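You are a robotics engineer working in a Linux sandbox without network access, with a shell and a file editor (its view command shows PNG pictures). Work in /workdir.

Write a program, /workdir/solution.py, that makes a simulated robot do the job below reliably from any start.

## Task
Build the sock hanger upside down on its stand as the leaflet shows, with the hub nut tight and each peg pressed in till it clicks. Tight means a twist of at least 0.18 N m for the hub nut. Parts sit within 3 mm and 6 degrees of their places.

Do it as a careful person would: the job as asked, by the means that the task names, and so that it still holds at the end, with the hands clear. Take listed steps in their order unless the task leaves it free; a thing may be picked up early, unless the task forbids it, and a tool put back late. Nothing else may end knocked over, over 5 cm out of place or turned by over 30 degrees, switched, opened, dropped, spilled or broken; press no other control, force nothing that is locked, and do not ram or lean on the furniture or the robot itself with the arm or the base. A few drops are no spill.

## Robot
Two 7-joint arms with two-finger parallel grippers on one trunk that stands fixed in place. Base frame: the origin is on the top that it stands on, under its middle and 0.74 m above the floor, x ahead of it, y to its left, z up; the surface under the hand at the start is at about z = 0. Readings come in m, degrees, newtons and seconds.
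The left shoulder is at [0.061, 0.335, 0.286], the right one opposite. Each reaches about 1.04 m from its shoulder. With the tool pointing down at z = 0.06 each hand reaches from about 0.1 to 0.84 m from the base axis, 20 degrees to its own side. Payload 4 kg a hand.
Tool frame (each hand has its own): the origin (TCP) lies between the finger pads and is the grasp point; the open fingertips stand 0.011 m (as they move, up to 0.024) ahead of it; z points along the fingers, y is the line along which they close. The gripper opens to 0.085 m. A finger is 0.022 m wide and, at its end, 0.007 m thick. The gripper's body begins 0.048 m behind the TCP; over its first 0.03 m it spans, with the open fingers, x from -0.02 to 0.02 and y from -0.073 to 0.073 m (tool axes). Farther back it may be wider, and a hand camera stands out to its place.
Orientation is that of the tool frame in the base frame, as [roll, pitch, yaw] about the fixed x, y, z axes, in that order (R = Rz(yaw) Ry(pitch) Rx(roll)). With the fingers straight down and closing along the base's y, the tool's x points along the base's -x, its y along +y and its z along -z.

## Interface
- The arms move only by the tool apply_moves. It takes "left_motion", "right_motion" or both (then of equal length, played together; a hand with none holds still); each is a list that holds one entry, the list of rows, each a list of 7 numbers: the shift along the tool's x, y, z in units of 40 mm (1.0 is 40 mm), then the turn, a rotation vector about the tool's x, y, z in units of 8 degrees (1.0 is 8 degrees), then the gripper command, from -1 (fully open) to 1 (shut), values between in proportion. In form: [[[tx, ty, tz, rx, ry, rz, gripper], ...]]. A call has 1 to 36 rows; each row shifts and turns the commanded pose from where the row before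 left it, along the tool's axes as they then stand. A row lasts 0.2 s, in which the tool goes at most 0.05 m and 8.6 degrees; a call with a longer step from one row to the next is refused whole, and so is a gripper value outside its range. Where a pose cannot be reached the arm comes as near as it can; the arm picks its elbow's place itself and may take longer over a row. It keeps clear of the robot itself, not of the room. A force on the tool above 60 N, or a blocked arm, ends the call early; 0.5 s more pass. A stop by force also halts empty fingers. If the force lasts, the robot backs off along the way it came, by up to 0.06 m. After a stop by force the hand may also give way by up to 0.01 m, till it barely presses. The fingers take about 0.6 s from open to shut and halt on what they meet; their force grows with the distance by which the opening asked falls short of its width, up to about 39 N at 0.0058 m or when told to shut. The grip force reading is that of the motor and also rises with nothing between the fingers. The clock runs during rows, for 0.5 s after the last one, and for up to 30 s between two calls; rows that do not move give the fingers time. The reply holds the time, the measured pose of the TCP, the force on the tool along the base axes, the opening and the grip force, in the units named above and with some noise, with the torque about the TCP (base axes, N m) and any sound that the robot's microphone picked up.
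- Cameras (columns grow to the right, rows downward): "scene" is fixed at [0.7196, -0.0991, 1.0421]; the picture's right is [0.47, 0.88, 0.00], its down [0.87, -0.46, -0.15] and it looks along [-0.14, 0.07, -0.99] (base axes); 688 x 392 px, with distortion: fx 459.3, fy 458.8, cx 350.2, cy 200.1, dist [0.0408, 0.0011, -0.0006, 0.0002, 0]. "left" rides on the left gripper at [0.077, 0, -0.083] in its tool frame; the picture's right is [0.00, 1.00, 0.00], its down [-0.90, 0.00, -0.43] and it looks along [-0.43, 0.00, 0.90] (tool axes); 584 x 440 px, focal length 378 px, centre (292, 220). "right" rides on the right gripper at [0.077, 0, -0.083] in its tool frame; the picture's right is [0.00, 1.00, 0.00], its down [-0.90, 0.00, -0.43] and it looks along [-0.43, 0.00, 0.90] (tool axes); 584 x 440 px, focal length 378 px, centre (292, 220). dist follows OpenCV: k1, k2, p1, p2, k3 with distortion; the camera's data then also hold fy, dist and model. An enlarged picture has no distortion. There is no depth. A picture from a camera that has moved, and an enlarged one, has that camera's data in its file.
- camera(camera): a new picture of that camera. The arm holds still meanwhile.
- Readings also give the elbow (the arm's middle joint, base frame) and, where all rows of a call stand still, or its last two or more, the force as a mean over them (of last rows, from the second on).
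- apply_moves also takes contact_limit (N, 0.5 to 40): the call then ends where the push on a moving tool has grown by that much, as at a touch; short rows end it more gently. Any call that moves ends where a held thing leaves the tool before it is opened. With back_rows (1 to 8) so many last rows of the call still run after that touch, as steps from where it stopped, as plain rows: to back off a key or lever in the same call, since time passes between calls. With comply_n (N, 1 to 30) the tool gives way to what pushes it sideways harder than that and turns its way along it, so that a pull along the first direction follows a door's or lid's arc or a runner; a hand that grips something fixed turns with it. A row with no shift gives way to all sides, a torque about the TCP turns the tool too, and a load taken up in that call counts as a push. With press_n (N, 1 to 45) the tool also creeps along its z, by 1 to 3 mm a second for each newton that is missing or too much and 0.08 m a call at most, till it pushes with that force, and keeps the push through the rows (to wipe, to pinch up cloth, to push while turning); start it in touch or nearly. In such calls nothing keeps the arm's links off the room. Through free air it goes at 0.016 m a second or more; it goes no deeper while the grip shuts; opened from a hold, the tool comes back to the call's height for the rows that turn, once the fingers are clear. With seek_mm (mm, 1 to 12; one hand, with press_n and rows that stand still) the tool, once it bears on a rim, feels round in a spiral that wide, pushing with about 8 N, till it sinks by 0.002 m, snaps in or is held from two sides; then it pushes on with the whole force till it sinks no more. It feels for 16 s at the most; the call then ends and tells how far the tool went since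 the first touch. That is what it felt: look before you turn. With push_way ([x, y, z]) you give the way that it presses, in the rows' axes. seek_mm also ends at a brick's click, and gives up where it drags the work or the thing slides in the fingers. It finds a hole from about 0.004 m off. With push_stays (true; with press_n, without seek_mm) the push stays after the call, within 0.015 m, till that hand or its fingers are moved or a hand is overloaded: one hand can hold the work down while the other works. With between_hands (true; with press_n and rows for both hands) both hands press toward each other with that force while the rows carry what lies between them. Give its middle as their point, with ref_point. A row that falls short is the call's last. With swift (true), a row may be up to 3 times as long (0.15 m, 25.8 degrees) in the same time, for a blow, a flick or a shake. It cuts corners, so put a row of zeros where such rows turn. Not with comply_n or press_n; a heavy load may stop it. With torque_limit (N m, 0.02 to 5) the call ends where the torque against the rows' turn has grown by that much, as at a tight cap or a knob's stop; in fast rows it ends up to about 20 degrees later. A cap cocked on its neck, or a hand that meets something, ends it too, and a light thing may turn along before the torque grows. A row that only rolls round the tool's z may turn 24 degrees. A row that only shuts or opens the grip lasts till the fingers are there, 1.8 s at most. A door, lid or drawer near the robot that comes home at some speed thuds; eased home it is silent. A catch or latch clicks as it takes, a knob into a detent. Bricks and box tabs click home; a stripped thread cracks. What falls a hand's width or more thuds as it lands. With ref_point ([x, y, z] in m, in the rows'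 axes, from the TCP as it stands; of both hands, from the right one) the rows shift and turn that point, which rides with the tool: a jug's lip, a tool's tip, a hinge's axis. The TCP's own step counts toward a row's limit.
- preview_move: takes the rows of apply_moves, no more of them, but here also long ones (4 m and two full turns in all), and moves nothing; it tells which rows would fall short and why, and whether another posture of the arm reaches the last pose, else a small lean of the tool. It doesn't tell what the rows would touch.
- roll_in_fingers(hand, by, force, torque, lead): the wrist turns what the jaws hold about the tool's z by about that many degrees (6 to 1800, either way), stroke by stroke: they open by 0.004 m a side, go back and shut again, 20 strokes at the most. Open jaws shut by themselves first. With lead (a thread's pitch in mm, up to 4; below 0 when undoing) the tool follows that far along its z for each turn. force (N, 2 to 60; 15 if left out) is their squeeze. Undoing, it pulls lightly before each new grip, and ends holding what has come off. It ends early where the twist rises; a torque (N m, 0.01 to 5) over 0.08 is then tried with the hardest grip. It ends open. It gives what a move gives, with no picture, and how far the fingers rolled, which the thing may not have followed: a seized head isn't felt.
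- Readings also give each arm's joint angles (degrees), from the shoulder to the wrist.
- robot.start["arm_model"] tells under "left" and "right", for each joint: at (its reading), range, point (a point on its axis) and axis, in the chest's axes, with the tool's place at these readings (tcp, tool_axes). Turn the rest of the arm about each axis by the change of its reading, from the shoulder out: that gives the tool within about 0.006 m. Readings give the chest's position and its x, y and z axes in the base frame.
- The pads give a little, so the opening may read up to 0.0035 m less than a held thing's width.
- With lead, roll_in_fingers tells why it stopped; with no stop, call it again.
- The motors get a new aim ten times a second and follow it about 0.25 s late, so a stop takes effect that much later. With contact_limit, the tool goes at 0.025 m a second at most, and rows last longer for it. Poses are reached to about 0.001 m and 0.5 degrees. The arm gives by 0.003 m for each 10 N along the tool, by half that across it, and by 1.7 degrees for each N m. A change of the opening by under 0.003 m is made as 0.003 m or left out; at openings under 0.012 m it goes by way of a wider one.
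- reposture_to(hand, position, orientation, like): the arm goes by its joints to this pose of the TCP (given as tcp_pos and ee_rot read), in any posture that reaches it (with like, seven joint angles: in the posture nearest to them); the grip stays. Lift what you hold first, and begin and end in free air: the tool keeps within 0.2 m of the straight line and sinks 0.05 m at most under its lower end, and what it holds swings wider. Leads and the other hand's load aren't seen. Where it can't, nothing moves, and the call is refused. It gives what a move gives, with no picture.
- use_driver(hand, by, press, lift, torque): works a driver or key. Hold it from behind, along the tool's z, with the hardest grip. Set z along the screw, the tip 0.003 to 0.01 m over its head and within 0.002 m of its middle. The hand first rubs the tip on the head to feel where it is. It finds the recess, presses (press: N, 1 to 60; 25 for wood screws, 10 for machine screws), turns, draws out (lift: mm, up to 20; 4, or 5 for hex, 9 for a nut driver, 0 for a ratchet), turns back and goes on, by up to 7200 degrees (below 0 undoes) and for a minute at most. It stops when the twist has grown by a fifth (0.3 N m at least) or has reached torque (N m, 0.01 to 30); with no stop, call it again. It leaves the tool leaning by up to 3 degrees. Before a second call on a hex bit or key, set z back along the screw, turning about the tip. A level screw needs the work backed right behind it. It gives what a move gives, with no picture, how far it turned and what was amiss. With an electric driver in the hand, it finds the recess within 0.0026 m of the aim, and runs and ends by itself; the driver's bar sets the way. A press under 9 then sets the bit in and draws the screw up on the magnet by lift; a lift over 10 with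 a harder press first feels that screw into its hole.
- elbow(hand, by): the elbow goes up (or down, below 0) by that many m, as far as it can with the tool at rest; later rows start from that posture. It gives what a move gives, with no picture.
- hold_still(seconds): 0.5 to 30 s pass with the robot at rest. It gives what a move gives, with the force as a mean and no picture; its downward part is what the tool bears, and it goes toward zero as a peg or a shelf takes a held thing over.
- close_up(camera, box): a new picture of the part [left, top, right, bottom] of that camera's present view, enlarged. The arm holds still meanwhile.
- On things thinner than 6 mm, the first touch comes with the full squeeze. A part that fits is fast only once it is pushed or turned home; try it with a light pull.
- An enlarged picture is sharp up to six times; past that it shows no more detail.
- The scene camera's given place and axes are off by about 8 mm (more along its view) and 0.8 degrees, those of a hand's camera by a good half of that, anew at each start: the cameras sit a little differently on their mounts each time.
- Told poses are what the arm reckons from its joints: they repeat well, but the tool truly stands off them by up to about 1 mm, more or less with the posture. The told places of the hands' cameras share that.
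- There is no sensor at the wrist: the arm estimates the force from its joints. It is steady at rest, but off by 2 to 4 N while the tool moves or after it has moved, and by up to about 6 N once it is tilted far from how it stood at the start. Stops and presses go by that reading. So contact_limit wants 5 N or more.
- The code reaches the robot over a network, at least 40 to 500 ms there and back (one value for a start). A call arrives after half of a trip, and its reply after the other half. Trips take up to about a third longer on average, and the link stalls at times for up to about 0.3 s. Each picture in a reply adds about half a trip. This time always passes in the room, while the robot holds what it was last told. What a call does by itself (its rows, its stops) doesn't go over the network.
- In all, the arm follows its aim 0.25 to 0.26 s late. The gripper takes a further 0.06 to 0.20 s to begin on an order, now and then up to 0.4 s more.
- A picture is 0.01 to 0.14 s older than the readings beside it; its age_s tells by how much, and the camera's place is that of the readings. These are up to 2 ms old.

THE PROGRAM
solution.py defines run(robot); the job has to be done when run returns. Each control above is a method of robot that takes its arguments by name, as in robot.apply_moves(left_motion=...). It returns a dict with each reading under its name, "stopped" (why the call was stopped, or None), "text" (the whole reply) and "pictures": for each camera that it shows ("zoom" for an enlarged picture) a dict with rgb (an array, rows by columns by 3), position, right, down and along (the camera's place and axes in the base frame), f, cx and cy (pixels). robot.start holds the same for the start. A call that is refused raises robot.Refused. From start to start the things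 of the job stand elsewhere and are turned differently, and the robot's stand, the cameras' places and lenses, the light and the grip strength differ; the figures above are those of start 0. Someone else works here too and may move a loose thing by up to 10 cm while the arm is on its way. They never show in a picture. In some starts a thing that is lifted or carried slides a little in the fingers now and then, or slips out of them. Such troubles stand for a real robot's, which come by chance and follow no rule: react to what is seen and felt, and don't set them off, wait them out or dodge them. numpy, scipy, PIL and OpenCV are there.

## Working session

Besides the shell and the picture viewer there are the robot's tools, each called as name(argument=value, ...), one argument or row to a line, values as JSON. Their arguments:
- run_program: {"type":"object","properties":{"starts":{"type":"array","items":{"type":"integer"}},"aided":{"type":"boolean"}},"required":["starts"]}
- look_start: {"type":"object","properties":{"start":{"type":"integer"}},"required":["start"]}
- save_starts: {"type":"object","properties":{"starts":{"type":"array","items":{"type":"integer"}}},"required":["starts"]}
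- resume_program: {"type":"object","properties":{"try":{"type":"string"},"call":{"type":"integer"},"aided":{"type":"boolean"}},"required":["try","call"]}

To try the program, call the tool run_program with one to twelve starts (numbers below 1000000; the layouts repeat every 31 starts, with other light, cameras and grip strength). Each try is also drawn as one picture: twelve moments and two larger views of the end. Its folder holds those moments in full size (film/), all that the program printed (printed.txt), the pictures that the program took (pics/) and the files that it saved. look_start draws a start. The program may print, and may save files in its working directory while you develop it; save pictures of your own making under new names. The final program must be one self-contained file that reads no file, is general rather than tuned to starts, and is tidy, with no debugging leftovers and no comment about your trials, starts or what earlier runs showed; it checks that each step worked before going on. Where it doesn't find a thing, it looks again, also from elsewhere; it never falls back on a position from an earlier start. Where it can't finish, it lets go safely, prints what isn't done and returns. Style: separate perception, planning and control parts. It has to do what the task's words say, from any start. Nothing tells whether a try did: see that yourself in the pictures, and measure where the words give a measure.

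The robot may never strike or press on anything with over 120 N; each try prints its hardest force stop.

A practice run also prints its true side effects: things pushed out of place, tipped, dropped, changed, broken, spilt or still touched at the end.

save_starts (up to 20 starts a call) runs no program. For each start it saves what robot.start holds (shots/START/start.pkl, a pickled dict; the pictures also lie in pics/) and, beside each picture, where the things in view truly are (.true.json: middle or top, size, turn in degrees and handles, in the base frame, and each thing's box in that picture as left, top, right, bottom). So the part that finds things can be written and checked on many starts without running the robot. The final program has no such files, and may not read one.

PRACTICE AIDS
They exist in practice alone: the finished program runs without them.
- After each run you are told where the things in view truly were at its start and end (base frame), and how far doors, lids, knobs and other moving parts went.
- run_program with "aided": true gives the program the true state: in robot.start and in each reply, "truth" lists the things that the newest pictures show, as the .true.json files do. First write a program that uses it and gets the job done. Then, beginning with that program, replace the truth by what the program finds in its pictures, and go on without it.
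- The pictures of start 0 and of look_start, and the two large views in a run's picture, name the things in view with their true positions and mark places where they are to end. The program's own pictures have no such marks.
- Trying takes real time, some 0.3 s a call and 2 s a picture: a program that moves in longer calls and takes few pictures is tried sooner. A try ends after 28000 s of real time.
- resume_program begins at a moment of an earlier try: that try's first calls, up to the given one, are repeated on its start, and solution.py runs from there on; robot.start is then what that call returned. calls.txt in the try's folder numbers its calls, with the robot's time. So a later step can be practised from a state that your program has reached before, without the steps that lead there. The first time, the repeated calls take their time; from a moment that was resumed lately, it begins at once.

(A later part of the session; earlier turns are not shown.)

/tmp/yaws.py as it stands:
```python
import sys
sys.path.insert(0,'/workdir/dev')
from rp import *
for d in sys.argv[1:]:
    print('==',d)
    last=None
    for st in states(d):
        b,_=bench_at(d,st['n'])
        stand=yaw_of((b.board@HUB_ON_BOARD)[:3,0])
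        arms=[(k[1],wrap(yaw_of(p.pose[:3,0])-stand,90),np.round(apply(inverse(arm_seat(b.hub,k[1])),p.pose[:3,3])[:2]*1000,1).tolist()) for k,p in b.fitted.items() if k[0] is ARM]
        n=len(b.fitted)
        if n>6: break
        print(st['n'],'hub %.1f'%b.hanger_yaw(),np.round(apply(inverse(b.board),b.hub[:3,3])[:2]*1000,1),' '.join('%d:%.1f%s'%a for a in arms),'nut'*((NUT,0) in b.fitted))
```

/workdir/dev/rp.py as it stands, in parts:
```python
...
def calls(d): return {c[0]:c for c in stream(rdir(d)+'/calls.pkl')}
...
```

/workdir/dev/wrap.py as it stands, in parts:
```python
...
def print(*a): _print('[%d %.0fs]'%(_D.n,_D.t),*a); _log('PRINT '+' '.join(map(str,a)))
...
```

run_program(
  starts=[0],
  aided=true,
)

```text
start 0: the program ran to its end; ended at 1472 s after 724 calls; force stops 0; side effects: none; picture: runs/014_start0/film.png
truly, at the start (base frame, m): hanger arm middle [0.545, -0.253, 0.018], turned 148.0 degrees; hanger arm middle [0.696, -0.295, 0.006], turned 90.0 degrees; hanger arm middle [0.518, -0.334, 0.018], turned 3.0 degrees; hanger arm middle [0.393, -0.223, 0.018], turned 177.0 degrees; swivel peg middle [0.36, 0.069, 0.019], turned -81.0 degrees; swivel peg middle [0.66, -0.051, 0.019], turned 19.0 degrees; swivel peg middle [0.645, 0.133, 0.019], turned -51.0 degrees; swivel peg middle [0.432, -0.066, 0.019], turned 123.0 degrees; swivel peg middle [0.529, -0.036, 0.019], turned 40.0 degrees; swivel peg middle [0.519, 0.234, 0.019], turned 173.0 degrees; swivel peg middle [0.555, 0.194, 0.019], turned -135.0 degrees; swivel peg middle [0.371, 0.168, 0.019], turned 178.0 degrees; hub nut middle [0.658, -0.16, 0.023], turned -112.0 degrees; hanger hub middle [0.505, -0.11, 0.055], turned 135.0 degrees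; hanger work board middle [0.505, -0.11, 0.038], turned 90.0 degrees; sock hanger leaflet middle [0.176, -0.018, 0.133], turned 91.0 degrees
truly, at the end (base frame, m): hanger arm middle [0.455, -0.06, 0.082], turned 135.0 degrees; hanger arm middle [0.555, -0.06, 0.082], turned 46.0 degrees; hanger arm middle [0.454, -0.161, 0.082], turned -135.0 degrees; hanger arm middle [0.556, -0.16, 0.082], turned -44.0 degrees; swivel peg middle [0.554, -0.158, 0.113], turned 134.0 degrees; swivel peg middle [0.59, -0.193, 0.113], turned -45.0 degrees; swivel peg middle [0.458, -0.158, 0.113], turned -135.0 degrees; swivel peg middle [0.422, -0.028, 0.113], turned 135.0 degrees; swivel peg middle [0.553, -0.062, 0.113], turned 47.0 degrees; swivel peg middle [0.422, -0.194, 0.113], turned 45.0 degrees; swivel peg middle [0.457, -0.062, 0.113], turned 135.0 degrees; swivel peg middle [0.59, -0.024, 0.113], turned 45.0 degrees; hub nut middle [0.505, -0.11, 0.098], turned -67.0 degrees; hanger hub middle [0.505, -0.11, 0.055], turned 135.0 degrees
[79 118s] Fitted arm 1 of 4.
[84 129s] Trying again: the arm has moved.
[106 162s] Fitted arm 2 of 4.
[124 182s] Fitted arm 3 of 4.
[143 206s] Fitted arm 4 of 4.
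[149 213s] Trying again: the hub nut is not where it was seen.
[170 284s] Fitted hub nut 1 of 1.
[187 404s] The hub nut is tight.
[234 463s] Undoing the nut: arm 4 lies upside down.
[358 861s] Fitted hub nut 1 of 1.
[376 989s] The hub nut is tight.
[430 1056s] Fitted yellow peg 1 of 4.
[442 1072s] Trying again: the yellow peg slipped out of the left hand.
[471 1111s] Fitted yellow peg 2 of 4.
[502 1152s] Fitted yellow peg 3 of 4.
[507 1159s] Trying again: the yellow peg is not where it was seen.
[540 1210s] Fitted yellow peg 4 of 4.
[591 1273s] Fitted red peg 1 of 4.
[620 1316s] Fitted red peg 2 of 4.
[661 1369s] Fitted red peg 3 of 4.
[682 1403s] Trying again: the red peg has slid in the fingers.
[719 1465s] Fitted red peg 4 of 4.
[724 1472s] The sock hanger is built.
calls 724, t 1472, cpu 74
```

View /workdir/runs/014_start0/film.png

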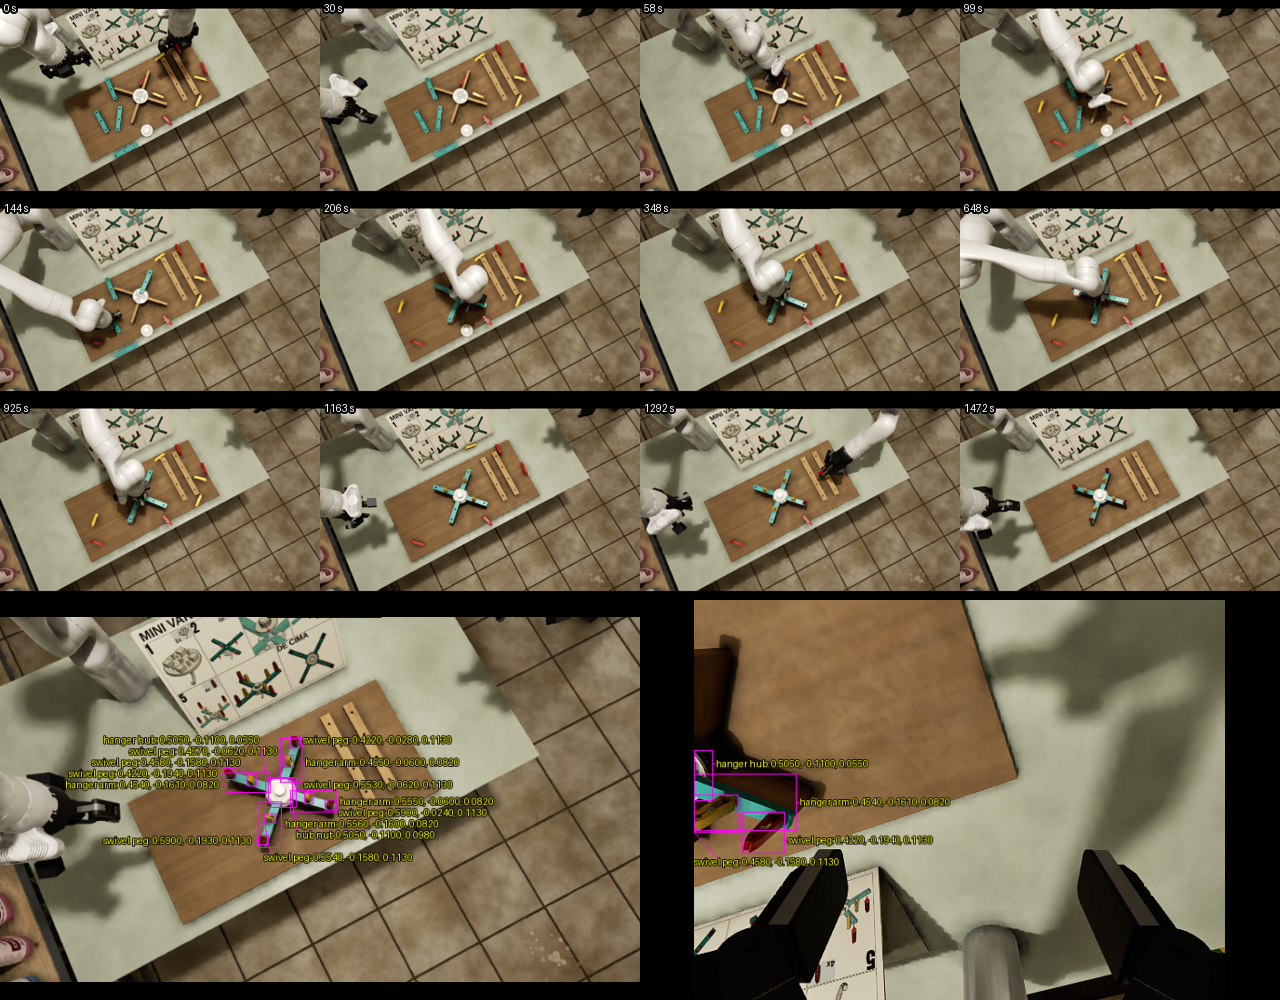

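```bash
cd /workdir; dev/tr 014_start0 222 338 200 | grep -v '# close_up\|# camera\|fit_pose\| mv2 +\|locate'
```

```text
224 453.1 # L mv2 cl=6 +1.6s <553.8 -63.5 146.2 y45.1 t1> g12.1 F[2, 2, 1] q2=55 q7=-66 ez0.52 stopped=stopped in row 2 (left hand): the force on the tool changed by as much as was asked; the commande
224 453.1 feel -> 0.009722
224 453.1 find_hole -> 0.0006221
225 455.3 # L mv8 press_n=36 push_way=(0.01222, 0.00349, 0.9999) +2.2s <554.1 -64.0 146.0 y45.0 t1> g12.1 F[-8, 8, 36] q2=55 q7=-66 ez0.52 
226 456.1 # L mv1 +0.8s <554.8 -63.7 145.9 y44.9 t1> g12.1 F[-1, 2, 9] q2=55 q7=-66 ez0.52 
227 456.8 # L mv1 +0.7s <554.8 -63.6 145.9 y44.9 t1> g12.1 F[1, 1, 3] q2=55 q7=-66 ez0.52 
227 456.8 press -> False
228 459.0 # L mv8 press_n=44 push_way=(0.01222, -0.00349, 0.9999) +2.2s <554.8 -63.8 140.5 y44.9 t1> g12.1 F[-10, 9, 42] q2=55 q7=-66 ez0.52 
229 459.8 # L mv1 +0.8s <554.7 -63.7 140.5 y44.8 t1> g12.1 F[-1, 1, 12] q2=55 q7=-66 ez0.53 
230 460.5 # L mv1 +0.7s <554.5 -63.7 140.5 y44.8 t1> g12.1 F[0, 0, 6] q2=55 q7=-66 ez0.53 
230 460.5 press -> False
231 460.5 peg_height -> 0.002152
231 460.5 draw_peg_out (left, 3)
234 462.9 draw_peg_out -> True
234 462.9 PRINT Undoing the nut: arm 4 lies upside down.
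234 462.9 put_aside (left)
234 462.9 plan_put_aside -> <488.1 -352.7 60.1 y-45.0 t45>
235 467.2 # L mv16 +4.3s <487.7 -352.5 85.3 y-45.1 t45> g12.1 F[2, 1, -1] q2=59 q7=-9 ez0.50 
237 470.4 # L mv2 cl=6 +2.3s <489.3 -353.2 56.5 y-45.0 t45> g12.1 F[3, 0, 3] q2=62 q7=-9 ez0.48 stopped=stopped in row 2 (left hand): the force on the tool changed by as much as was asked; the command
237 470.4 feel -> 0.008382
238 471.4 # L mv1 +1.0s <489.3 -353.1 56.3 y-45.0 t45> g25.7 F[4, 0, 2] q2=62 q7=-9 ez0.48 
239 472.3 take_nut_off ()
240 477.1 # L mv20 +4.8s <449.0 420.4 331.1 y20.1 t0> g25.7 F[1, 0, 0] q2=13 q7=2 ez0.69 
241 479.6 # R mv9 +2.5s <506.4 -108.9 145.1 y89.2 t0> g41.7 F[1, -1, 0] q2=40 q7=42 ez0.61 
244 483.1 # R mv2 cl=6 +1.5s <506.9 -109.7 117.1 y89.2 t0> g41.7 F[0, 2, 0] q2=42 q7=40 ez0.60 
244 483.1 feel -> 0.0003758
245 561.0 # R roll_in_fingers by=-1080 torque=1.2 lead=-1.25 +77.9s <505.0 -110.2 122.5 y-131.1 t1> g42.1 F[0, 1, -1] q2=51 q7=165 ez0.56 fingers rolled=-860.0 strokes=6
245 561.0 screw -> 
245 561.0 nut_on_stud (right)
246 561.9 # R mv1 +0.9s <504.9 -110.2 122.5 y-131.1 t1> g56.2 F[0, 1, -1] q2=51 q7=165 ez0.56 
248 562.9 nut_on_stud -> hub nut<505.2 -110.9 91.1 y140.0 t0> s0.64
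249 567.0 # R mv17 +4.1s <505.4 -110.0 148.5 y94.7 t0> g42.1 F[0, 1, 0] q2=38 q7=52 ez0.62 
253 571.4 # R mv2 cl=6 +1.5s <504.6 -111.3 119.8 y95.3 t0> g42.1 F[1, 1, 0] q2=40 q7=52 ez0.61 
253 571.4 feel -> 0.0001547
254 647.9 # R roll_in_fingers by=-1080 torque=1.2 lead=-1.25 +76.5s <504.9 -110.4 125.8 y-125.1 t0> g41.0 F[1, 2, 0] q2=50 q7=172 ez0.56 fingers rolled=-860.0 strokes=6
254 647.9 screw -> 
254 647.9 nut_on_stud (right)
255 648.9 # R mv1 +1.0s <504.9 -110.4 125.8 y-125.1 t0> g56.2 F[1, 2, 0] q2=50 q7=172 ez0.56 
257 649.8 nut_on_stud -> hub nut<505.3 -111.0 94.0 y140.0 t0> s0.64
258 654.2 # R mv18 +4.4s <505.2 -110.6 151.4 y95.0 t0> g42.1 F[0, 1, -1] q2=38 q7=52 ez0.62 
262 658.5 # R mv2 cl=6 +1.4s <505.6 -111.3 122.6 y94.8 t0> g42.1 F[0, 2, 0] q2=40 q7=51 ez0.61 
262 658.5 feel -> 5.024e-05
263 683.8 # R roll_in_fingers by=-1080 torque=1.2 lead=-1.25 +25.3s <505.2 -109.9 129.3 y-125.6 t0> g27.7 F[0, 1, 0] q2=51 q7=171 ez0.55 stopped=it has come off its thread and is still held fingers ro
263 683.8 screw -> it has come off its thread and is still held
264 684.5 # R mv1 +0.7s <505.2 -110.0 129.2 y-125.6 t0> g27.7 F[0, 1, 0] q2=51 q7=171 ez0.55 
264 684.5 shut_on -> True
265 685.5 put_aside (right)
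265 685.5 plan_put_aside -> <425.7 -309.4 39.6 y135.0 t0>
266 689.8 # R mv16 +4.3s <425.6 -309.7 67.8 y135.4 t0> g27.7 q2=35 q7=98 ez0.63 
267 691.7 # R mv2 cl=6 +1.9s <425.4 -310.0 41.9 y135.4 t0> g27.7 F[-2, 1, 0] q2=38 q7=96 ez0.62 stopped=stopped in row 1 (right hand): the force on the tool changed by as much as was asked; the comman
267 691.7 feel -> 0.01432
268 692.9 # R mv1 +1.2s <425.5 -310.0 41.8 y135.4 t0> g42.1 F[-1, 0, 0] q2=38 q7=96 ez0.62 
269 693.8 turn_arm_over (3)
270 696.0 # R mv7 +2.2s <508.6 -109.9 225.6 y94.7 t0> g85.0 F[1, 0, -1] q2=33 q7=55 ez0.64 
271 696.0 grip_arm (<550.4 -54.6 81.5 y51.1 t0>)
272 698.3 # R mv7 +2.3s <576.4 -25.4 128.9 y51.0 t0> g48.4 F[0, 1, -1] q2=49 q7=12 ez0.56 
276 702.5 # R mv2 cl=6 +1.3s <574.4 -25.2 102.0 y51.1 t1> g48.4 F[0, 1, 0] q2=51 q7=12 ez0.55 
276 702.5 feel -> -3.492e-06
277 703.7 # R mv1 +1.2s <574.4 -25.2 101.9 y51.1 t1> g19.9 F[0, 1, 0] q2=51 q7=12 ez0.55 
277 703.7 shut_on -> True
277 703.7 grip_arm -> right
278 704.6 hand_over (right, left)
278 704.6 plan_handover -> (<471.6 -19.8 181.8 y90.3 t90>, <-38.1 0.1 40.8 y180.0 t1>)
279 711.5 # R mv31 +6.9s <471.7 -20.0 181.6 y90.1 t90> g19.9 F[2, 0, -1] q2=67 q7=-74 ez0.46 
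280 711.5 fit_load -> (Load(arm [-39.8, -1.2, 19.8, -0.8, -1.5, 0.1] w20), 0.7087)
281 714.9 # L mv13 +3.4s <508.3 60.3 201.9 y-90.6 t88> g37.4 F[3, 0, -2] q2=58 q7=99 ez0.51 
282 717.3 # L mv2 cl=6 +2.4s <507.6 20.2 200.4 y-90.5 t88> g37.4 F[2, 1, -2] q2=58 q7=100 ez0.51 
282 717.3 feel -> 3.879e-05
283 718.4 # L mv1 +1.1s <507.7 20.4 200.0 y-91.0 t88> g19.9 F[3, -1, 0] q2=58 q7=99 ez0.51 
283 718.4 shut_on -> True
284 719.4 # R mv1 +1.0s <471.7 -20.0 181.9 y90.1 t90> g33.9 F[1, 0, -1] q2=67 q7=-73 ez0.46 
285 720.6 # R mv3 +1.2s <472.1 -79.9 181.6 y90.1 t90> g33.9 F[2, 1, 0] q2=65 q7=-77 ez0.46 
286 724.2 # R mv15 +3.6s <449.1 -421.9 327.1 y-90.1 t0> g33.9 F[1, 2, -1] q2=13 q7=-79 ez0.70 
287 725.2 line_up (left, 3)
288 729.4 # L mv18 +4.2s <551.4 -55.4 133.4 y-129.4 t1> g19.9 F[1, 2, 2] q2=52 q7=103 ez0.54 
289 729.4 fit_load -> (Load(arm [-2.7, 0.7, 21.3, -0.7, -178.3, 0.2] w20), 0.8566)
289 729.4 line_up -> <550.6 -58.1 102.8 y-130.9 t2>
289 729.4 lay_arm (left, 3, <550.6 -58.1 102.8 y-130.9 t2>)
292 733.0 # L mv2 cl=6 +1.4s <550.7 -58.4 103.5 y-130.9 t2> g19.9 F[0, 2, 5] q2=54 q7=103 ez0.53 
292 733.0 feel -> 0.002746
293 734.2 # L mv1 +1.2s <550.6 -58.1 101.3 y-130.9 t2> g33.9 F[2, 1, 2] q2=54 q7=103 ez0.53 
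295 735.3 lay_arm -> True
295 735.3 turn_hub_to_its_stop ()
296 738.6 # L mv12 +3.3s <448.3 419.8 331.9 y-90.0 t0> g33.5 F[1, 0, -1] q2=14 q7=115 ez0.69 
298 742.8 # R mv13 +3.2s <506.3 -109.2 141.0 y4.5 t0> g30.0 F[0, 1, 0] q2=40 q7=-42 ez0.61 
303 747.3 # R mv2 cl=6 +1.3s <505.1 -110.6 113.0 y4.2 t0> g30.0 F[0, 0, -1] q2=42 q7=-43 ez0.60 
303 747.3 feel -> -0.0006901
304 748.4 # R mv1 +1.1s <505.0 -110.4 113.2 y4.2 t0> g7.0 F[0, 1, 0] q2=42 q7=-43 ez0.60 
304 748.4 shut_on -> True
305 750.2 # R mv6 torque_limit=0.25 +1.8s <505.1 -110.2 113.2 y-7.4 t0> g7.0 F[0, 0, -1] q2=41 q7=-52 ez0.61 
305 750.2 turn_against -> False
306 751.4 # R mv1 +1.2s <505.1 -110.2 113.2 y-7.5 t0> g30.4 F[1, 1, -1] q2=41 q7=-52 ez0.61 
308 752.3 check_the_arms ()
309 753.8 # R mv3 +1.5s <505.3 -111.0 225.6 y-4.4 t0> g85.0 F[0, 1, 0] q2=33 q7=-46 ez0.64 
310 753.8 grip_arm (<458.9 -55.4 81.5 y130.2 t0>)
311 756.4 # R mv7 +2.6s <433.9 -26.8 129.8 y-49.6 t0> g48.0 F[1, 1, 0] q2=36 q7=-101 ez0.63 
314 759.6 # R mv2 cl=6 +1.3s <434.7 -26.4 101.5 y-49.9 t0> g48.0 F[0, 1, 0] q2=38 q7=-102 ez0.62 
314 759.6 feel -> -0.0005279
315 760.8 # R mv1 +1.2s <434.7 -26.4 101.7 y-49.9 t0> g19.9 F[0, 2, 0] q2=38 q7=-102 ez0.62 
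315 760.8 shut_on -> True
315 760.8 grip_arm -> right
316 761.8 # R mv1 +1.0s <434.8 -26.4 101.6 y-49.9 t0> g33.9 F[0, 2, 0] q2=38 q7=-102 ez0.62 
317 762.7 grip_arm (<450.4 -156.5 81.5 y-139.8 t0>)
318 765.7 # R mv12 +3.0s <421.7 -181.4 129.0 y39.9 t0> g48.0 F[0, 2, 1] q2=33 q7=-13 ez0.64 
322 770.0 # R mv2 cl=6 +1.4s <421.5 -181.1 102.0 y40.0 t0> g48.0 F[1, 2, -2] q2=36 q7=-16 ez0.63 
322 770.0 feel -> -2.059e-05
323 771.1 # R mv1 +1.1s <421.6 -181.1 102.1 y40.0 t0> g19.9 F[1, 2, -2] q2=36 q7=-16 ez0.63 
323 771.1 shut_on -> True
323 771.1 grip_arm -> right
324 772.1 # R mv1 +1.0s <421.6 -181.2 102.1 y40.0 t0> g33.9 F[1, 2, -2] q2=36 q7=-16 ez0.63 
325 773.1 grip_arm (<551.4 -165.0 81.5 y-49.8 t0>)
326 776.1 # R mv12 +3.0s <576.5 -194.5 130.1 y-50.0 t0> g48.0 F[0, 3, -2] q2=42 q7=-77 ez0.60 
328 778.4 # R mv2 cl=6 +1.4s <575.8 -194.4 102.3 y-49.9 t0> g48.0 F[1, 2, -1] q2=44 q7=-77 ez0.59 
328 778.4 feel -> 0.000272
329 780.0 # R mv1 +1.6s <575.9 -194.4 102.5 y-49.9 t0> g19.9 F[0, 2, 0] q2=44 q7=-77 ez0.59 
329 780.0 shut_on -> True
329 780.0 grip_arm -> right
330 781.0 # R mv1 +1.0s <575.9 -194.4 102.4 y-49.9 t0> g33.9 F[0, 2, 0] q2=44 q7=-77 ez0.59 
331 781.9 grip_arm (<560.0 -64.0 81.5 y40.2 t0>)
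332 784.9 # R mv12 +3.0s <589.9 -39.6 130.0 y40.1 t0> g48.0 F[0, 2, -1] q2=55 q7=-9 ez0.53 
335 788.2 # R mv2 cl=6 +1.3s <588.6 -39.9 101.7 y40.0 t0> g47.6 F[0, 1, 0] q2=56 q7=-10 ez0.52 
335 788.2 feel -> -0.000328
336 789.4 # R mv1 +1.2s <588.6 -39.9 101.7 y40.0 t0> g19.9 F[0, 1, 0] q2=56 q7=-10 ez0.52 
336 789.4 shut_on -> True
336 789.4 grip_arm -> right
337 790.3 # R mv1 +0.9s <588.6 -39.9 101.6 y40.0 t0> g33.9 F[0, 1, 0] q2=56 q7=-10 ez0.52 
338 791.3 check_the_arms -> False
338 791.3 check_the_arms ()
```

```bash
cd /workdir/dev; python - <<'E'
from rp import *
C=calls('014_start0'); last=None
for n in sorted(C):
    r=C[n][3]
    if isinstance(r,dict) and r.get('truth') and r.get('pictures'):
        T=r['truth']; T=T['things'] if isinstance(T,dict) else T
        hub=[(t['yaw'],t['centre']) for t in T if t['name']=='hanger hub']
        arms=[(t['yaw'],t['tilt']) for t in T if t['name']=='hanger arm' and t['centre'][2]>.07 and t['centre'][2]<.09]
        s=str((hub,sorted(arms)))
        if hub and s!=last and (len(arms)==4 or n<150): print(n,s); last=s
E
python /tmp/yaws.py 014_start0
```

```text
0 ([(135.0, [0.505, -0.11, 0.055])], [])
63 ([(130.0, [0.505, -0.11, 0.055])], [])
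79 ([(130.0, [0.505, -0.11, 0.055])], [(130.0, 0)])
106 ([(131.0, [0.505, -0.11, 0.055])], [(-140.0, 0), (130.0, 0)])
124 ([(131.0, [0.505, -0.11, 0.055])], [(-140.0, 0), (-50.0, 0), (130.0, 0)])
143 ([(131.0, [0.505, -0.11, 0.055])], [(-140.0, 0), (-50.0, 0), (40.0, 180), (130.0, 0)])
170 ([(130.0, [0.505, -0.11, 0.055])], [(-139.0, 0), (-50.0, 0), (40.0, 180), (130.0, 0)])
187 ([(130.0, [0.505, -0.11, 0.055])], [(-140.0, 0), (-50.0, 0), (41.0, 180), (130.0, 0)])
200 ([(134.0, [0.505, -0.111, 0.055])], [(-135.0, 0), (-45.0, 0), (45.0, 180), (134.0, 0)])
231 ([(133.0, [0.506, -0.11, 0.055])], [(-137.0, 0), (-47.0, 0), (43.0, 180), (133.0, 0)])
233 ([(134.0, [0.505, -0.111, 0.055])], [(-136.0, 0), (-46.0, 0), (44.0, 180), (134.0, 0)])
248 ([(140.0, [0.505, -0.11, 0.055])], [(-129.0, 0), (-39.0, 0), (51.0, 180), (141.0, 0)])
295 ([(139.0, [0.505, -0.11, 0.055])], [(-129.0, 0), (-39.0, 0), (49.0, 0), (141.0, 0)])
308 ([(130.0, [0.505, -0.11, 0.055])], [(-136.0, 0), (-46.0, 0), (44.0, 0), (134.0, 0)])
340 ([(130.0, [0.505, -0.11, 0.055])], [(-140.0, 0), (-50.0, 0), (40.0, 0), (130.0, 0)])
389 ([(134.0, [0.505, -0.111, 0.055])], [(-135.0, 0), (-45.0, 0), (45.0, 0), (134.0, 0)])
430 ([(133.0, [0.505, -0.11, 0.055])], [(-136.0, 0), (-46.0, 0), (44.0, 0), (133.0, 0)])
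471 ([(134.0, [0.505, -0.11, 0.055])], [(-136.0, 0), (-46.0, 0), (44.0, 0), (134.0, 0)])
540 ([(134.0, [0.505, -0.11, 0.055])], [(-136.0, 0), (-45.0, 0), (45.0, 0), (134.0, 0)])
591 ([(134.0, [0.505, -0.11, 0.055])], [(-136.0, 0), (-46.0, 0), (44.0, 0), (134.0, 0)])
620 ([(134.0, [0.505, -0.11, 0.055])], [(-137.0, 0), (-46.0, 0), (44.0, 0), (134.0, 0)])
633 ([(135.0, [0.505, -0.11, 0.055])], [(-135.0, 0), (-45.0, 0), (45.0, 0), (135.0, 0)])
719 ([(135.0, [0.505, -0.11, 0.055])], [(-135.0, 0), (-44.0, 0), (46.0, 0), (135.0, 0)])
== 014_start0
5 hub 0.0 [0. 0.]  
14 hub 0.1 [-0.2  0.1]  
23 hub -0.1 [-0.1  0. ]  
53 hub -0.0 [-0.1 -0.1]  
63 hub -4.9 [-0.1 -0.3]  
79 hub -4.9 [-0.5 -0.3] 0:-5.1[-0.3, 0.1] 
106 hub -4.9 [-0.   0.5] 0:-5.1[-0.9, -0.2] 1:-4.7[-0.9, 0.8] 
124 hub -4.9 [-1.   0.4] 0:-5.1[0.3, -0.2] 1:-4.7[-1.0, -0.3] 2:-5.4[-0.9, -0.1] 
143 hub -4.9 [-0.7 -0.8] 0:-5.1[-0.1, -0.1] 1:-4.7[-0.9, 0.0] 2:-5.4[-0.5, -0.3] 3:-4.9[-0.5, 0.6] 
145 hub -4.9 [-0.6 -0.3] 0:-5.0[0.1, -0.0] 1:-4.8[-0.5, 0.3] 2:-5.2[-0.4, 0.1] 3:-5.0[-0.2, 0.5] 
170 hub -4.9 [ 0.1 -0.4] 0:-5.0[0.3, 0.5] 1:-4.8[-0.0, 0.1] 2:-5.2[-0.6, -0.5] 3:-5.0[-0.7, 0.7] nut
187 hub -4.9 [ 0.1 -0.4] 0:-5.0[0.3, 0.5] 1:-4.8[-0.0, 0.1] 2:-5.2[-0.6, -0.5] 3:-5.0[-0.7, 0.7] nut
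200 hub -0.3 [-0.2 -1.1] 0:-0.7[0.6, -0.5] 1:-0.5[0.2, -0.8] 2:-0.3[-0.2, -0.5] 3:-0.2[-0.6, 0.4] nut
269 hub 4.9 [-1.2 -1.3] 0:4.5[0.6, -0.5] 1:4.7[0.2, -0.8] 2:4.9[-0.2, -0.5] 3:5.0[-0.6, 0.4] 
295 hub 4.5 [-0.5 -0.3] 0:4.5[-0.6, -0.1] 1:4.7[0.0, 1.0] 2:4.9[1.0, 0.2] 3:4.4[-0.2, -0.4] 
308 hub -4.9 [-0.7  0.2] 0:-4.2[-0.8, 0.1] 1:-4.1[-0.5, 1.9] 2:-3.8[1.1, 1.5] 3:-4.4[0.4, 0.2] 
338 hub -4.9 [-0.9  0.3] 0:-4.9[0.0, 0.0] 1:-4.9[0.0, 0.0] 2:-4.9[0.0, -0.0] 3:-4.9[-0.0, 0.0] 
340 hub -4.9 [-1.2  0. ] 0:-5.4[-0.2, -0.3] 1:-4.7[-0.4, 0.4] 2:-5.1[-0.8, 0.4] 3:-5.0[-0.4, 0.4] 
358 hub -4.9 [-0.4  0. ] 0:-5.4[-0.3, 0.0] 1:-4.7[-0.1, 0.6] 2:-5.1[-0.6, 0.0] 3:-5.0[-0.7, 0.2] nut
376 hub -4.9 [-0.4  0. ] 0:-5.4[-0.3, 0.0] 1:-4.7[-0.1, 0.6] 2:-5.1[-0.6, 0.0] 3:-5.0[-0.7, 0.2] nut
389 hub -0.1 [-0.6  0.4] 0:-0.7[0.1, -0.5] 1:-0.0[-0.1, 0.1] 2:0.0[-0.4, -0.1] 3:-0.1[-0.6, -0.2] nut
430 hub -0.6 [-0.2 -0.7] 0:-1.2[0.1, -0.5] 1:-0.5[-0.1, 0.1] 2:-0.5[-0.4, -0.1] 3:-0.6[-0.6, -0.2] nut
```

```bash
cd /workdir; grep 'press_peg (\|feel ->\|find_hole ->\|press ->\|peg_height\|push_on_peg\|PRINT\|draw_peg\|fit_load\|hand_over (' runs/014_start0/trace.txt | awk '$1>376' | sed 's/^ *\([0-9]*\) *[0-9.]* */\1 /' | cut -c1-110 | tr '\n' '|' | sed 's/|\([0-9]* PRINT[^|]*\)|/|\1\n/g; s/feel -> /f/g; s/fit_load -> (Load(/L/g'
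```

```text
383 f-0.001064|397 f0.0001395|399 hand_over (right, left)|401 Lyellow peg [-5.3, -0.8, 17.7, 128.5, 0.1, 126.0] w12), 0.7016)|403 f-0.001318|409 Lyellow peg [-1.2, 0.6, 31.6, 0.2, 1.4, 180.0] w12), 0.8679)|409 press_peg (left, 3, <552.8 -62.8 143.6 y-134.6 t1>)|413 f0.01769|415 f0.01869|419 f0.01901|423 f0.01568|423 find_hole -> 0.006575|427 press -> True|430 peg_height -> -0.0002296|430 PRINT Fitted yellow peg 1 of 4.
439 f-0.0005988|441 hand_over (left, right)|442 PRINT Trying again: the yellow peg slipped out of the left hand.
450 f-0.0001665|452 hand_over (left, right)|454 Lyellow peg [-3.8, 0.1, 19.8, -0.1, -88.9, -0.5] w12), 0.7219)|456 f0.001781|462 Lyellow peg [2.6, -0.0, 42.9, -0.6, -0.5, -0.2] w12), 0.7738)|462 press_peg (right, 1, <453.8 -159.8 154.8 y44.0 t1>)|466 f0.01515|466 find_hole -> 0.006053|468 press -> True|471 peg_height -> -0.002964|471 PRINT Fitted yellow peg 2 of 4.
481 f-0.0001858|483 hand_over (left, right)|485 Lyellow peg [3.6, 0.0, 20.6, -0.3, -90.7, -0.4] w12), 0.7783)|488 f0.0006685|494 Lyellow peg [0.4, -0.2, 34.5, 3.2, 0.6, 179.9] w12), 0.6748)|494 press_peg (right, 0, <457.0 -60.7 146.5 y133.7 t2>)|497 f0.01438|497 find_hole -> 0.005277|499 press -> True|502 peg_height -> -0.0001527|502 PRINT Fitted yellow peg 3 of 4.
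507 PRINT Trying again: the yellow peg is not where it was seen.|516 f2.185e-05|518 hand_over (left, right)|520 Lyellow peg [-1.0, -0.4, 24.6, 127.7, -1.9, 125.9] w12), 0.6786)|522 f0.0003543|528 Lyellow peg [-0.9, 0.0, 38.4, 2.5, 0.4, 179.1] w12), 0.7286)|528 press_peg (right, 2, <550.4 -157.3 150.4 y133.5 t2>)|532 f0.01724|532 find_hole -> 0.008138|534 press -> False|537 press -> True|540 peg_height -> 0.001369|540 PRINT Fitted yellow peg 4 of 4.
550 f-0.0001185|552 hand_over (left, right)|554 Lred peg [-5.8, -0.2, 24.5, 129.6, -0.7, 123.8] w12), 0.7593)|557 f0.0004054|563 Lred peg [0.3, -0.1, 29.2, 6.0, 0.4, 179.3] w12), 0.7481)|563 press_peg (right, 3, <589.9 -26.8 141.1 y44.2 t4>)|567 f0.02312|570 f0.02322|573 f0.02292|578 f0.02353|581 f0.02312|584 f0.02012|584 find_hole -> 0.01102|587 press -> True|591 peg_height -> -0.0007394|591 PRINT Fitted red peg 1 of 4.
600 f-0.0003465|602 hand_over (left, right)|604 Lred peg [-5.5, 0.2, 18.9, 131.3, -1.0, 122.6] w12), 0.7546)|606 f0.0003021|612 Lred peg [-1.0, 0.3, 33.7, 0.0, 0.3, 179.9] w12), 0.6836)|612 press_peg (right, 1, <420.0 -191.3 145.7 y43.7 t0>)|615 f0.01451|615 find_hole -> 0.005409|617 press -> True|620 peg_height -> -0.0004793|620 PRINT Fitted red peg 2 of 4.
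627 f-0.0008363|642 f9.549e-05|644 hand_over (right, left)|646 Lred peg [6.2, -0.3, 20.4, 0.0, -90.0, -0.1] w12), 0.778)|648 f-0.001493|654 Lred peg [-3.1, -0.9, 31.6, -0.1, 0.6, -0.2] w12), 0.8184)|654 press_peg (left, 0, <423.5 -28.2 143.5 y-45.1 t1>)|656 f0.01556|656 find_hole -> 0.006462|658 press -> True|661 peg_height -> -0.001081|661 PRINT Fitted red peg 3 of 4.
670 f-0.0002849|672 hand_over (left, right)|674 Lred peg [6.5, -0.4, 21.3, -0.4, -103.3, -0.4] w12), 0.7979)|676 f-0.0001975|682 Lred peg [-13.8, 0.2, 39.2, 38.5, -0.6, -175.7] w12), 0.7074)|682 PRINT Trying again: the red peg has slid in the fingers.
685 f0.02644|698 f-0.0002288|700 hand_over (left, right)|702 Lred peg [6.0, -0.2, 21.3, -0.4, -104.4, -0.4] w12), 0.7003)|704 f-2.066e-05|710 Lred peg [-0.3, -0.6, 34.6, -0.0, 0.7, 0.3] w12), 0.7322)|710 press_peg (right, 2, <589.2 -193.1 146.6 y-44.1 t1>)|713 f0.01393|713 find_hole -> 0.004834|716 press -> True|719 peg_height -> -0.001766|719 PRINT Fitted red peg 4 of 4.
724 PRINT The sock hanger is built.|
```

run_program(
  starts=[8,6,10,1,7],
)

```text
start 8: the program ran to its end; ended at 1150 s after 605 calls; force stops 0; side effects: none; picture: runs/015_start8/film.png
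truly, at the start (base frame, m): hanger arm middle [0.616, -0.209, 0.018], turned 45.0 degrees; hanger arm middle [0.501, -0.312, 0.018], turned 173.0 degrees; hanger arm middle [0.469, -0.141, 0.018], turned 95.0 degrees; hanger arm middle [0.392, -0.21, 0.018], turned -79.0 degrees; swivel peg middle [0.685, 0.163, 0.015], turned -5.0 degrees; swivel peg middle [0.312, 0.149, 0.008], turned -175.0 degrees; swivel peg middle [0.701, 0.274, 0.006], turned -39.0 degrees; swivel peg middle [0.548, 0.211, 0.019], turned 2.0 degrees; swivel peg middle [0.679, 0.076, 0.016], turned -1.0 degrees; swivel peg middle [0.51, 0.28, 0.019], turned -177.0 degrees; swivel peg middle [0.533, 0.134, 0.019], turned -33.0 degrees; swivel peg middle [0.488, 0.325, 0.019], turned -68.0 degrees; hub nut middle [0.663, -0.044, 0.023], turned 90.0 degrees; hanger hub middle [0.505, -0.01, 0.055], turned 135.0 degrees; sock hanger leaflet middle [0.19, 0.01, 0.133], turned 93.0 degrees; hanger work board middle [0.505, -0.01, 0.038], turned 90.0 degrees
truly, at the end (base frame, m): hanger arm middle [0.555, -0.062, 0.082], turned -45.0 degrees; hanger arm middle [0.556, 0.039, 0.082], turned 45.0 degrees; hanger arm middle [0.455, 0.041, 0.082], turned 134.0 degrees; hanger arm middle [0.454, -0.061, 0.082], turned -136.0 degrees; swivel peg middle [0.458, -0.057, 0.113], turned -136.0 degrees; swivel peg middle [0.589, 0.072, 0.113], turned 44.0 degrees; swivel peg middle [0.554, -0.06, 0.113], turned -45.0 degrees; swivel peg middle [0.424, 0.073, 0.113], turned -46.0 degrees; swivel peg middle [0.552, 0.035, 0.113], turned 48.0 degrees; swivel peg middle [0.422, -0.093, 0.113], turned 44.0 degrees; swivel peg middle [0.458, 0.038, 0.113], turned 134.0 degrees; swivel peg middle [0.588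, -0.095, 0.113], turned 136.0 degrees; hub nut middle [0.505, -0.011, 0.098], turned 73.0 degrees
[47 76s] Fitted arm 1 of 4.
[66 105s] Fitted arm 2 of 4.
[85 139s] Fitted arm 3 of 4.
[105 168s] Fitted arm 4 of 4.
[126 245s] Fitted hub nut 1 of 1.
[143 368s] The hub nut is tight.
[176 415s] Trying again: the fingers missed the yellow peg.
[179 418s] Trying again: the yellow peg is not where it was seen.
[198 453s] Trying again: the yellow peg slipped out of the right hand.
[228 501s] Fitted yellow peg 1 of 4.
[259 554s] Fitted yellow peg 2 of 4.
[281 592s] Trying again: the yellow peg does not sit in the right hand as it should.
[314 648s] Fitted yellow peg 3 of 4.
[334 686s] Trying again: the yellow peg does not sit in the right hand as it should.
[358 732s] Trying again: the yellow peg has slid in the fingers.
[401 806s] Fitted yellow peg 4 of 4.
[434 857s] Trying again: the red peg has slid in the fingers.
[467 914s] Fitted red peg 1 of 4.
[496 962s] Fitted red peg 2 of 4.
[529 1014s] Fitted red peg 3 of 4.
[540 1030s] Trying again: the fingers missed the red peg.
[562 1075s] Trying again: the red peg has slid in the fingers.
[600 1142s] Fitted red peg 4 of 4.
[605 1150s] The sock hanger is built.
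calls 605, t 1150, cpu 70

start 6: the program ran to its end; ended at 813 s after 462 calls; force stops 0; side effects: none; picture: runs/015_start6/film.png
truly, at the start (base frame, m): hanger arm middle [0.616, -0.274, 0.018], turned 130.0 degrees; hanger arm middle [0.595, -0.007, 0.018], turned -84.0 degrees; hanger arm middle [0.556, -0.13, 0.018], turned 6.0 degrees; hanger arm middle [0.455, -0.31, 0.018], turned 51.0 degrees; swivel peg middle [0.475, 0.146, 0.019], turned -15.0 degrees; swivel peg middle [0.565, 0.297, 0.019], turned -88.0 degrees; swivel peg middle [0.557, 0.143, 0.019], turned -10.0 degrees; swivel peg middle [0.699, 0.17, 0.008], turned 4.0 degrees; swivel peg middle [0.627, 0.218, 0.019], turned 17.0 degrees; swivel peg middle [0.348, 0.25, 0.019], turned -150.0 degrees; swivel peg middle [0.374, -0.07, 0.019], turned -97.0 degrees; swivel peg middle [0.41, 0.292, 0.019], turned 85.0 degrees; hub nut middle [0.676, -0.103, 0.021], turned -152.0 degrees; sock hanger leaflet middle [0.199, -0.038, 0.133], turned 88.0 degrees; hanger hub middle [0.505, -0.01, 0.055], turned 135.0 degrees; hanger work board middle [0.505, -0.01, 0.038], turned 90.0 degrees
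truly, at the end (base frame, m): hanger arm middle [0.459, 0.044, 0.082], turned 130.0 degrees; hanger arm middle [0.56, 0.037, 0.082], turned 40.0 degrees; hanger arm middle [0.45, -0.056, 0.082], turned -140.0 degrees; hanger arm middle [0.551, -0.065, 0.082], turned -50.0 degrees; swivel peg middle [0.41, -0.21, 0.019], turned -180.0 degrees; swivel peg middle [0.565, 0.297, 0.019], turned -88.0 degrees; swivel peg middle [0.529, 0.07, 0.019], turned -18.0 degrees; swivel peg middle [0.699, 0.17, 0.008], turned 4.0 degrees; swivel peg middle [0.627, 0.218, 0.019], turned 17.0 degrees; swivel peg middle [0.348, 0.25, 0.019], turned -150.0 degrees; swivel peg middle [0.374, -0.07, 0.019], turned -97.0 degrees; swivel peg middle [0.41, 0.292, 0.019], turned 85.0 degrees; hub nut middle [0.677, -0.103, 0.021], turned -152.0 degrees
[32 64s] Trying again: the yellow peg has moved.
[85 161s] Trying again: the arm does not lie true on its pin.
[105 188s] Fitted arm 1 of 4.
[138 236s] Trying again: the arm does not go onto its seat.
[166 275s] Fitted arm 2 of 4.
[182 305s] Fitted arm 3 of 4.
[209 359s] Fitted arm 4 of 4.
[214 367s] Trying again: the hub nut is not where it was seen.
[219 376s] Trying again: the hub nut is not where it was seen.
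[225 387s] Trying again: the hub nut has moved.
[258 444s] Trying again: the hub nut is not where it was seen.
[288 498s] Trying again: the hub nut is not where it was seen.
[312 543s] Trying again: the hub nut is not where it was seen.
[317 550s] Trying again: the hub nut is not where it was seen.
[341 592s] Trying again: the hub nut is not where it was seen.
[373 649s] Trying again: the hub nut is not where it was seen.
[405 704s] Trying again: the hub nut is not where it was seen.
[431 751s] Trying again: the hub nut is not where it was seen.
[461 807s] Trying again: the hub nut is not where it was seen.
[461 807s] Stopped because the hub nut is not where it was seen.
[462 813s] Not done: fit 1 x hub nut, fit 4 x yellow peg, fit 4 x red peg, tighten the hub nut.
calls 462, t 813, cpu 124

start 10: the program ran to its end; ended at 811 s after 470 calls; force stops 0; side effects: none; picture: runs/015_start10/film.png
truly, at the start (base frame, m): hanger arm middle [0.557, -0.313, 0.018], turned -55.0 degrees; hanger arm middle [0.655, -0.277, 0.018], turned 65.0 degrees; hanger arm middle [0.463, -0.187, 0.018], turned -83.0 degrees; hanger arm middle [0.395, -0.219, 0.018], turned 90.0 degrees; swivel peg middle [0.635, 0.174, 0.019], turned 78.0 degrees; swivel peg middle [0.493, 0.117, 0.019], turned 79.0 degrees; swivel peg middle [0.566, 0.205, 0.019], turned -2.0 degrees; swivel peg middle [0.613, 0.262, 0.019], turned 177.0 degrees; swivel peg middle [0.42, -0.035, 0.019], turned -82.0 degrees; swivel peg middle [0.506, 0.307, 0.019], turned -50.0 degrees; swivel peg middle [0.694, 0.036, 0.008], turned -22.0 degrees; swivel peg middle [0.462, 0.312, 0.019], turned 112.0 degrees; hub nut middle [0.562, -0.142, 0.023], turned 170.0 degrees; hanger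 hub middle [0.505, -0.01, 0.055], turned 135.0 degrees; sock hanger leaflet middle [0.206, -0.034, 0.133], turned 95.0 degrees; hanger work board middle [0.505, -0.01, 0.038], turned 90.0 degrees
truly, at the end (base frame, m): hanger arm middle [0.554, 0.04, 0.082], turned 45.0 degrees; hanger arm middle [0.555, -0.061, 0.082], turned -45.0 degrees; hanger arm middle [0.454, -0.061, 0.082], turned -135.0 degrees; hanger arm middle [0.453, 0.041, 0.082], turned 136.0 degrees; swivel peg middle [0.553, -0.059, 0.113], turned 134.0 degrees; swivel peg middle [0.422, -0.093, 0.113], turned 45.0 degrees; swivel peg middle [0.458, -0.057, 0.113], turned -134.0 degrees; swivel peg middle [0.589, -0.094, 0.113], turned 135.0 degrees; swivel peg middle [0.457, 0.037, 0.113], turned 136.0 degrees; swivel peg middle [0.588, 0.074, 0.113], turned 46.0 degrees; swivel peg middle [0.553, 0.039, 0.113], turned 44.0 degrees; swivel peg middle [0.42, 0.073, 0.113], turned 135.0 degrees; hub nut middle [0.504, -0.01, 0.098], turned 121.0 degrees
[66 92s] Fitted arm 1 of 4.
[84 116s] Fitted arm 2 of 4.
[104 150s] Fitted arm 3 of 4.
[123 172s] Fitted arm 4 of 4.
[144 249s] Fitted hub nut 1 of 1.
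[160 368s] The hub nut is tight.
[201 424s] Fitted yellow peg 1 of 4.
[207 433s] Trying again: the yellow peg has moved.
[235 476s] Fitted yellow peg 2 of 4.
[269 524s] Fitted yellow peg 3 of 4.
[284 545s] Trying again: the fingers missed the yellow peg.
[297 563s] Trying again: the fingers missed the yellow peg.
[329 609s] Fitted yellow peg 4 of 4.
[363 658s] Fitted red peg 1 of 4.
[392 708s] Fitted red peg 2 of 4.
[424 752s] Fitted red peg 3 of 4.
[465 804s] Fitted red peg 4 of 4.
[470 811s] The sock hanger is built.
calls 470, t 811, cpu 52

start 1: the program ran to its end; ended at 654 s after 336 calls; force stops 0; side effects: octopus yellow0 is still touched; picture: runs/015_start1/film.png
truly, at the start (base frame, m): hanger arm middle [0.613, -0.28, 0.018], turned -45.0 degrees; hanger arm middle [0.541, -0.194, 0.018], turned -174.0 degrees; hanger arm middle [0.487, -0.315, 0.018], turned 85.0 degrees; hanger arm middle [0.349, -0.192, 0.018], turned -79.0 degrees; swivel peg middle [0.654, 0.303, 0.019], turned -166.0 degrees; swivel peg middle [0.525, 0.213, 0.019], turned 2.0 degrees; swivel peg middle [0.625, -0.067, 0.019], turned -111.0 degrees; swivel peg middle [0.539, 0.068, 0.019], turned 19.0 degrees; swivel peg middle [0.436, 0.116, 0.019], turned -23.0 degrees; swivel peg middle [0.427, 0.31, 0.019], turned -116.0 degrees; swivel peg middle [0.541, 0.139, 0.019], turned -11.0 degrees; swivel peg middle [0.305, 0.272, 0.007], turned -56.0 degrees; hub nut middle [0.681, 0.15, 0.019], turned 6.0 degrees; sock hanger leaflet middle [0.206, -0.04, 0.133], turned 88.0 degrees; hanger hub middle [0.505, -0.01, 0.055], turned 135.0 degrees; hanger work board middle [0.505, -0.01, 0.038], turned 90.0 degrees
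truly, at the end (base frame, m): hanger arm middle [0.454, -0.061, 0.082], turned -134.0 degrees; hanger arm middle [0.454, 0.04, 0.082], turned 136.0 degrees; hanger arm middle [0.556, -0.06, 0.082], turned -44.0 degrees; hanger arm middle [0.554, 0.041, 0.082], turned 46.0 degrees; swivel peg middle [0.531, 0.223, 0.23], turned 101.0 degrees; swivel peg middle [0.525, 0.213, 0.019], turned 2.0 degrees; swivel peg middle [0.565, 0.001, 0.019], turned -120.0 degrees; swivel peg middle [0.431, -0.188, 0.019], turned -92.0 degrees; swivel peg middle [0.458, -0.058, 0.113], turned -134.0 degrees; swivel peg middle [0.427, 0.31, 0.019], turned -117.0 degrees; swivel peg middle [0.457, 0.037, 0.113], turned 135.0 degrees; swivel peg middle [0.305, 0.272, 0.007], turned -56.0 degrees; hub nut middle [0.505, -0.01, 0.098], turned -87.0 degrees; hanger hub middle [0.505, -0.01, 0.055], turned 136.0 degrees; hanger work board middle [0.505, -0.01, 0.038], turned 90.0 degrees
[78 142s] Fitted arm 1 of 4.
[97 175s] Fitted arm 2 of 4.
[116 205s] Fitted arm 3 of 4.
[135 240s] Fitted arm 4 of 4.
[147 256s] Trying again: the hub nut needs another grip.
[173 342s] Fitted hub nut 1 of 1.
[191 464s] The hub nut is tight.
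[231 520s] Fitted yellow peg 1 of 4.
[262 578s] Fitted yellow peg 2 of 4.
[268 585s] Trying again: the yellow peg has moved.
[284 610s] Trying again: reposture_to was refused: it found no way there; nothing moved.
[288 613s] Trying again: reposture_to was refused: it found no way there; nothing moved.
[292 617s] Trying again: reposture_to was refused: it found no way there; nothing moved.
[296 621s] Trying again: reposture_to was refused: it found no way there; nothing moved.
[300 624s] Trying again: reposture_to was refused: it found no way there; nothing moved.
[304 628s] Trying again: reposture_to was refused: it found no way there; nothing moved.
[308 631s] Trying again: reposture_to was refused: it found no way there; nothing moved.
[312 634s] Trying again: reposture_to was refused: it found no way there; nothing moved.
[316 638s] Trying again: reposture_to was refused: it found no way there; nothing moved.
[320 641s] Trying again: reposture_to was refused: it found no way there; nothing moved.
[324 644s] Trying again: reposture_to was refused: it found no way there; nothing moved.
[324 644s] Stopped because reposture_to was refused: it found no way there; nothing moved.
[328 648s] While letting go: reposture_to was refused: it found no way there; nothing moved.
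[332 651s] While letting go: reposture_to was refused: it found no way there; nothing moved.
[336 654s] While letting go: reposture_to was refused: it found no way there; nothing moved.
[336 654s] Not done: fit 2 x yellow peg, fit 4 x red peg.
calls 336, t 654, cpu 56

start 7: the program ran to its end; ended at 780 s after 455 calls; force stops 0; side effects: none; picture: runs/015_start7/film.png
truly, at the start (base frame, m): hanger arm middle [0.518, -0.114, 0.018], turned 162.0 degrees; hanger arm middle [0.563, -0.216, 0.018], turned 67.0 degrees; hanger arm middle [0.46, -0.219, 0.018], turned 90.0 degrees; hanger arm middle [0.658, -0.211, 0.018], turned -123.0 degrees; swivel peg middle [0.659, 0.221, 0.019], turned -28.0 degrees; swivel peg middle [0.635, 0.319, 0.019], turned 155.0 degrees; swivel peg middle [0.411, -0.006, 0.019], turned 48.0 degrees; swivel peg middle [0.549, 0.081, 0.019], turned -163.0 degrees; swivel peg middle [0.333, -0.089, 0.018], turned 170.0 degrees; swivel peg middle [0.392, 0.302, 0.019], turned 44.0 degrees; swivel peg middle [0.581, 0.318, 0.019], turned 54.0 degrees; swivel peg middle [0.487, 0.29, 0.019], turned 98.0 degrees; hub nut middle [0.681, -0.092, 0.019], turned 123.0 degrees; hanger hub middle [0.505, -0.01, 0.055], turned 135.0 degrees; sock hanger leaflet middle [0.21, -0.01, 0.133], turned 90.0 degrees; hanger work board middle [0.505, -0.01, 0.038], turned 90.0 degrees
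truly, at the end (base frame, m): hanger arm middle [0.454, 0.04, 0.082], turned 136.0 degrees; hanger arm middle [0.555, -0.06, 0.082], turned -45.0 degrees; hanger arm middle [0.454, -0.061, 0.082], turned -134.0 degrees; hanger arm middle [0.555, 0.04, 0.082], turned 45.0 degrees; swivel peg middle [0.457, -0.058, 0.113], turned 46.0 degrees; swivel peg middle [0.59, 0.074, 0.113], turned 46.0 degrees; swivel peg middle [0.554, -0.059, 0.113], turned -45.0 degrees; swivel peg middle [0.588, -0.093, 0.113], turned 135.0 degrees; swivel peg middle [0.553, 0.037, 0.113], turned -137.0 degrees; swivel peg middle [0.423, -0.093, 0.113], turned 45.0 degrees; swivel peg middle [0.456, 0.038, 0.113], turned 137.0 degrees; swivel peg middle [0.42, 0.073, 0.113], turned 135.0 degrees; hub nut middle [0.505, -0.01, 0.098], turned 46.0 degrees
[65 97s] Fitted arm 1 of 4.
[70 103s] Trying again: the arm has moved.
[90 128s] Fitted arm 2 of 4.
[108 156s] Fitted arm 3 of 4.
[127 182s] Fitted arm 4 of 4.
[140 199s] Trying again: the hub nut needs another grip.
[162 272s] Fitted hub nut 1 of 1.
[182 394s] The hub nut is tight.
[226 451s] Fitted yellow peg 1 of 4.
[258 497s] Fitted yellow peg 2 of 4.
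[287 539s] Fitted yellow peg 3 of 4.
[319 585s] Fitted yellow peg 4 of 4.
[347 624s] Fitted red peg 1 of 4.
[376 666s] Fitted red peg 2 of 4.
[406 712s] Fitted red peg 3 of 4.
[440 762s] Fitted red peg 4 of 4.
[455 780s] The sock hanger is built.
calls 455, t 780, cpu 50
```

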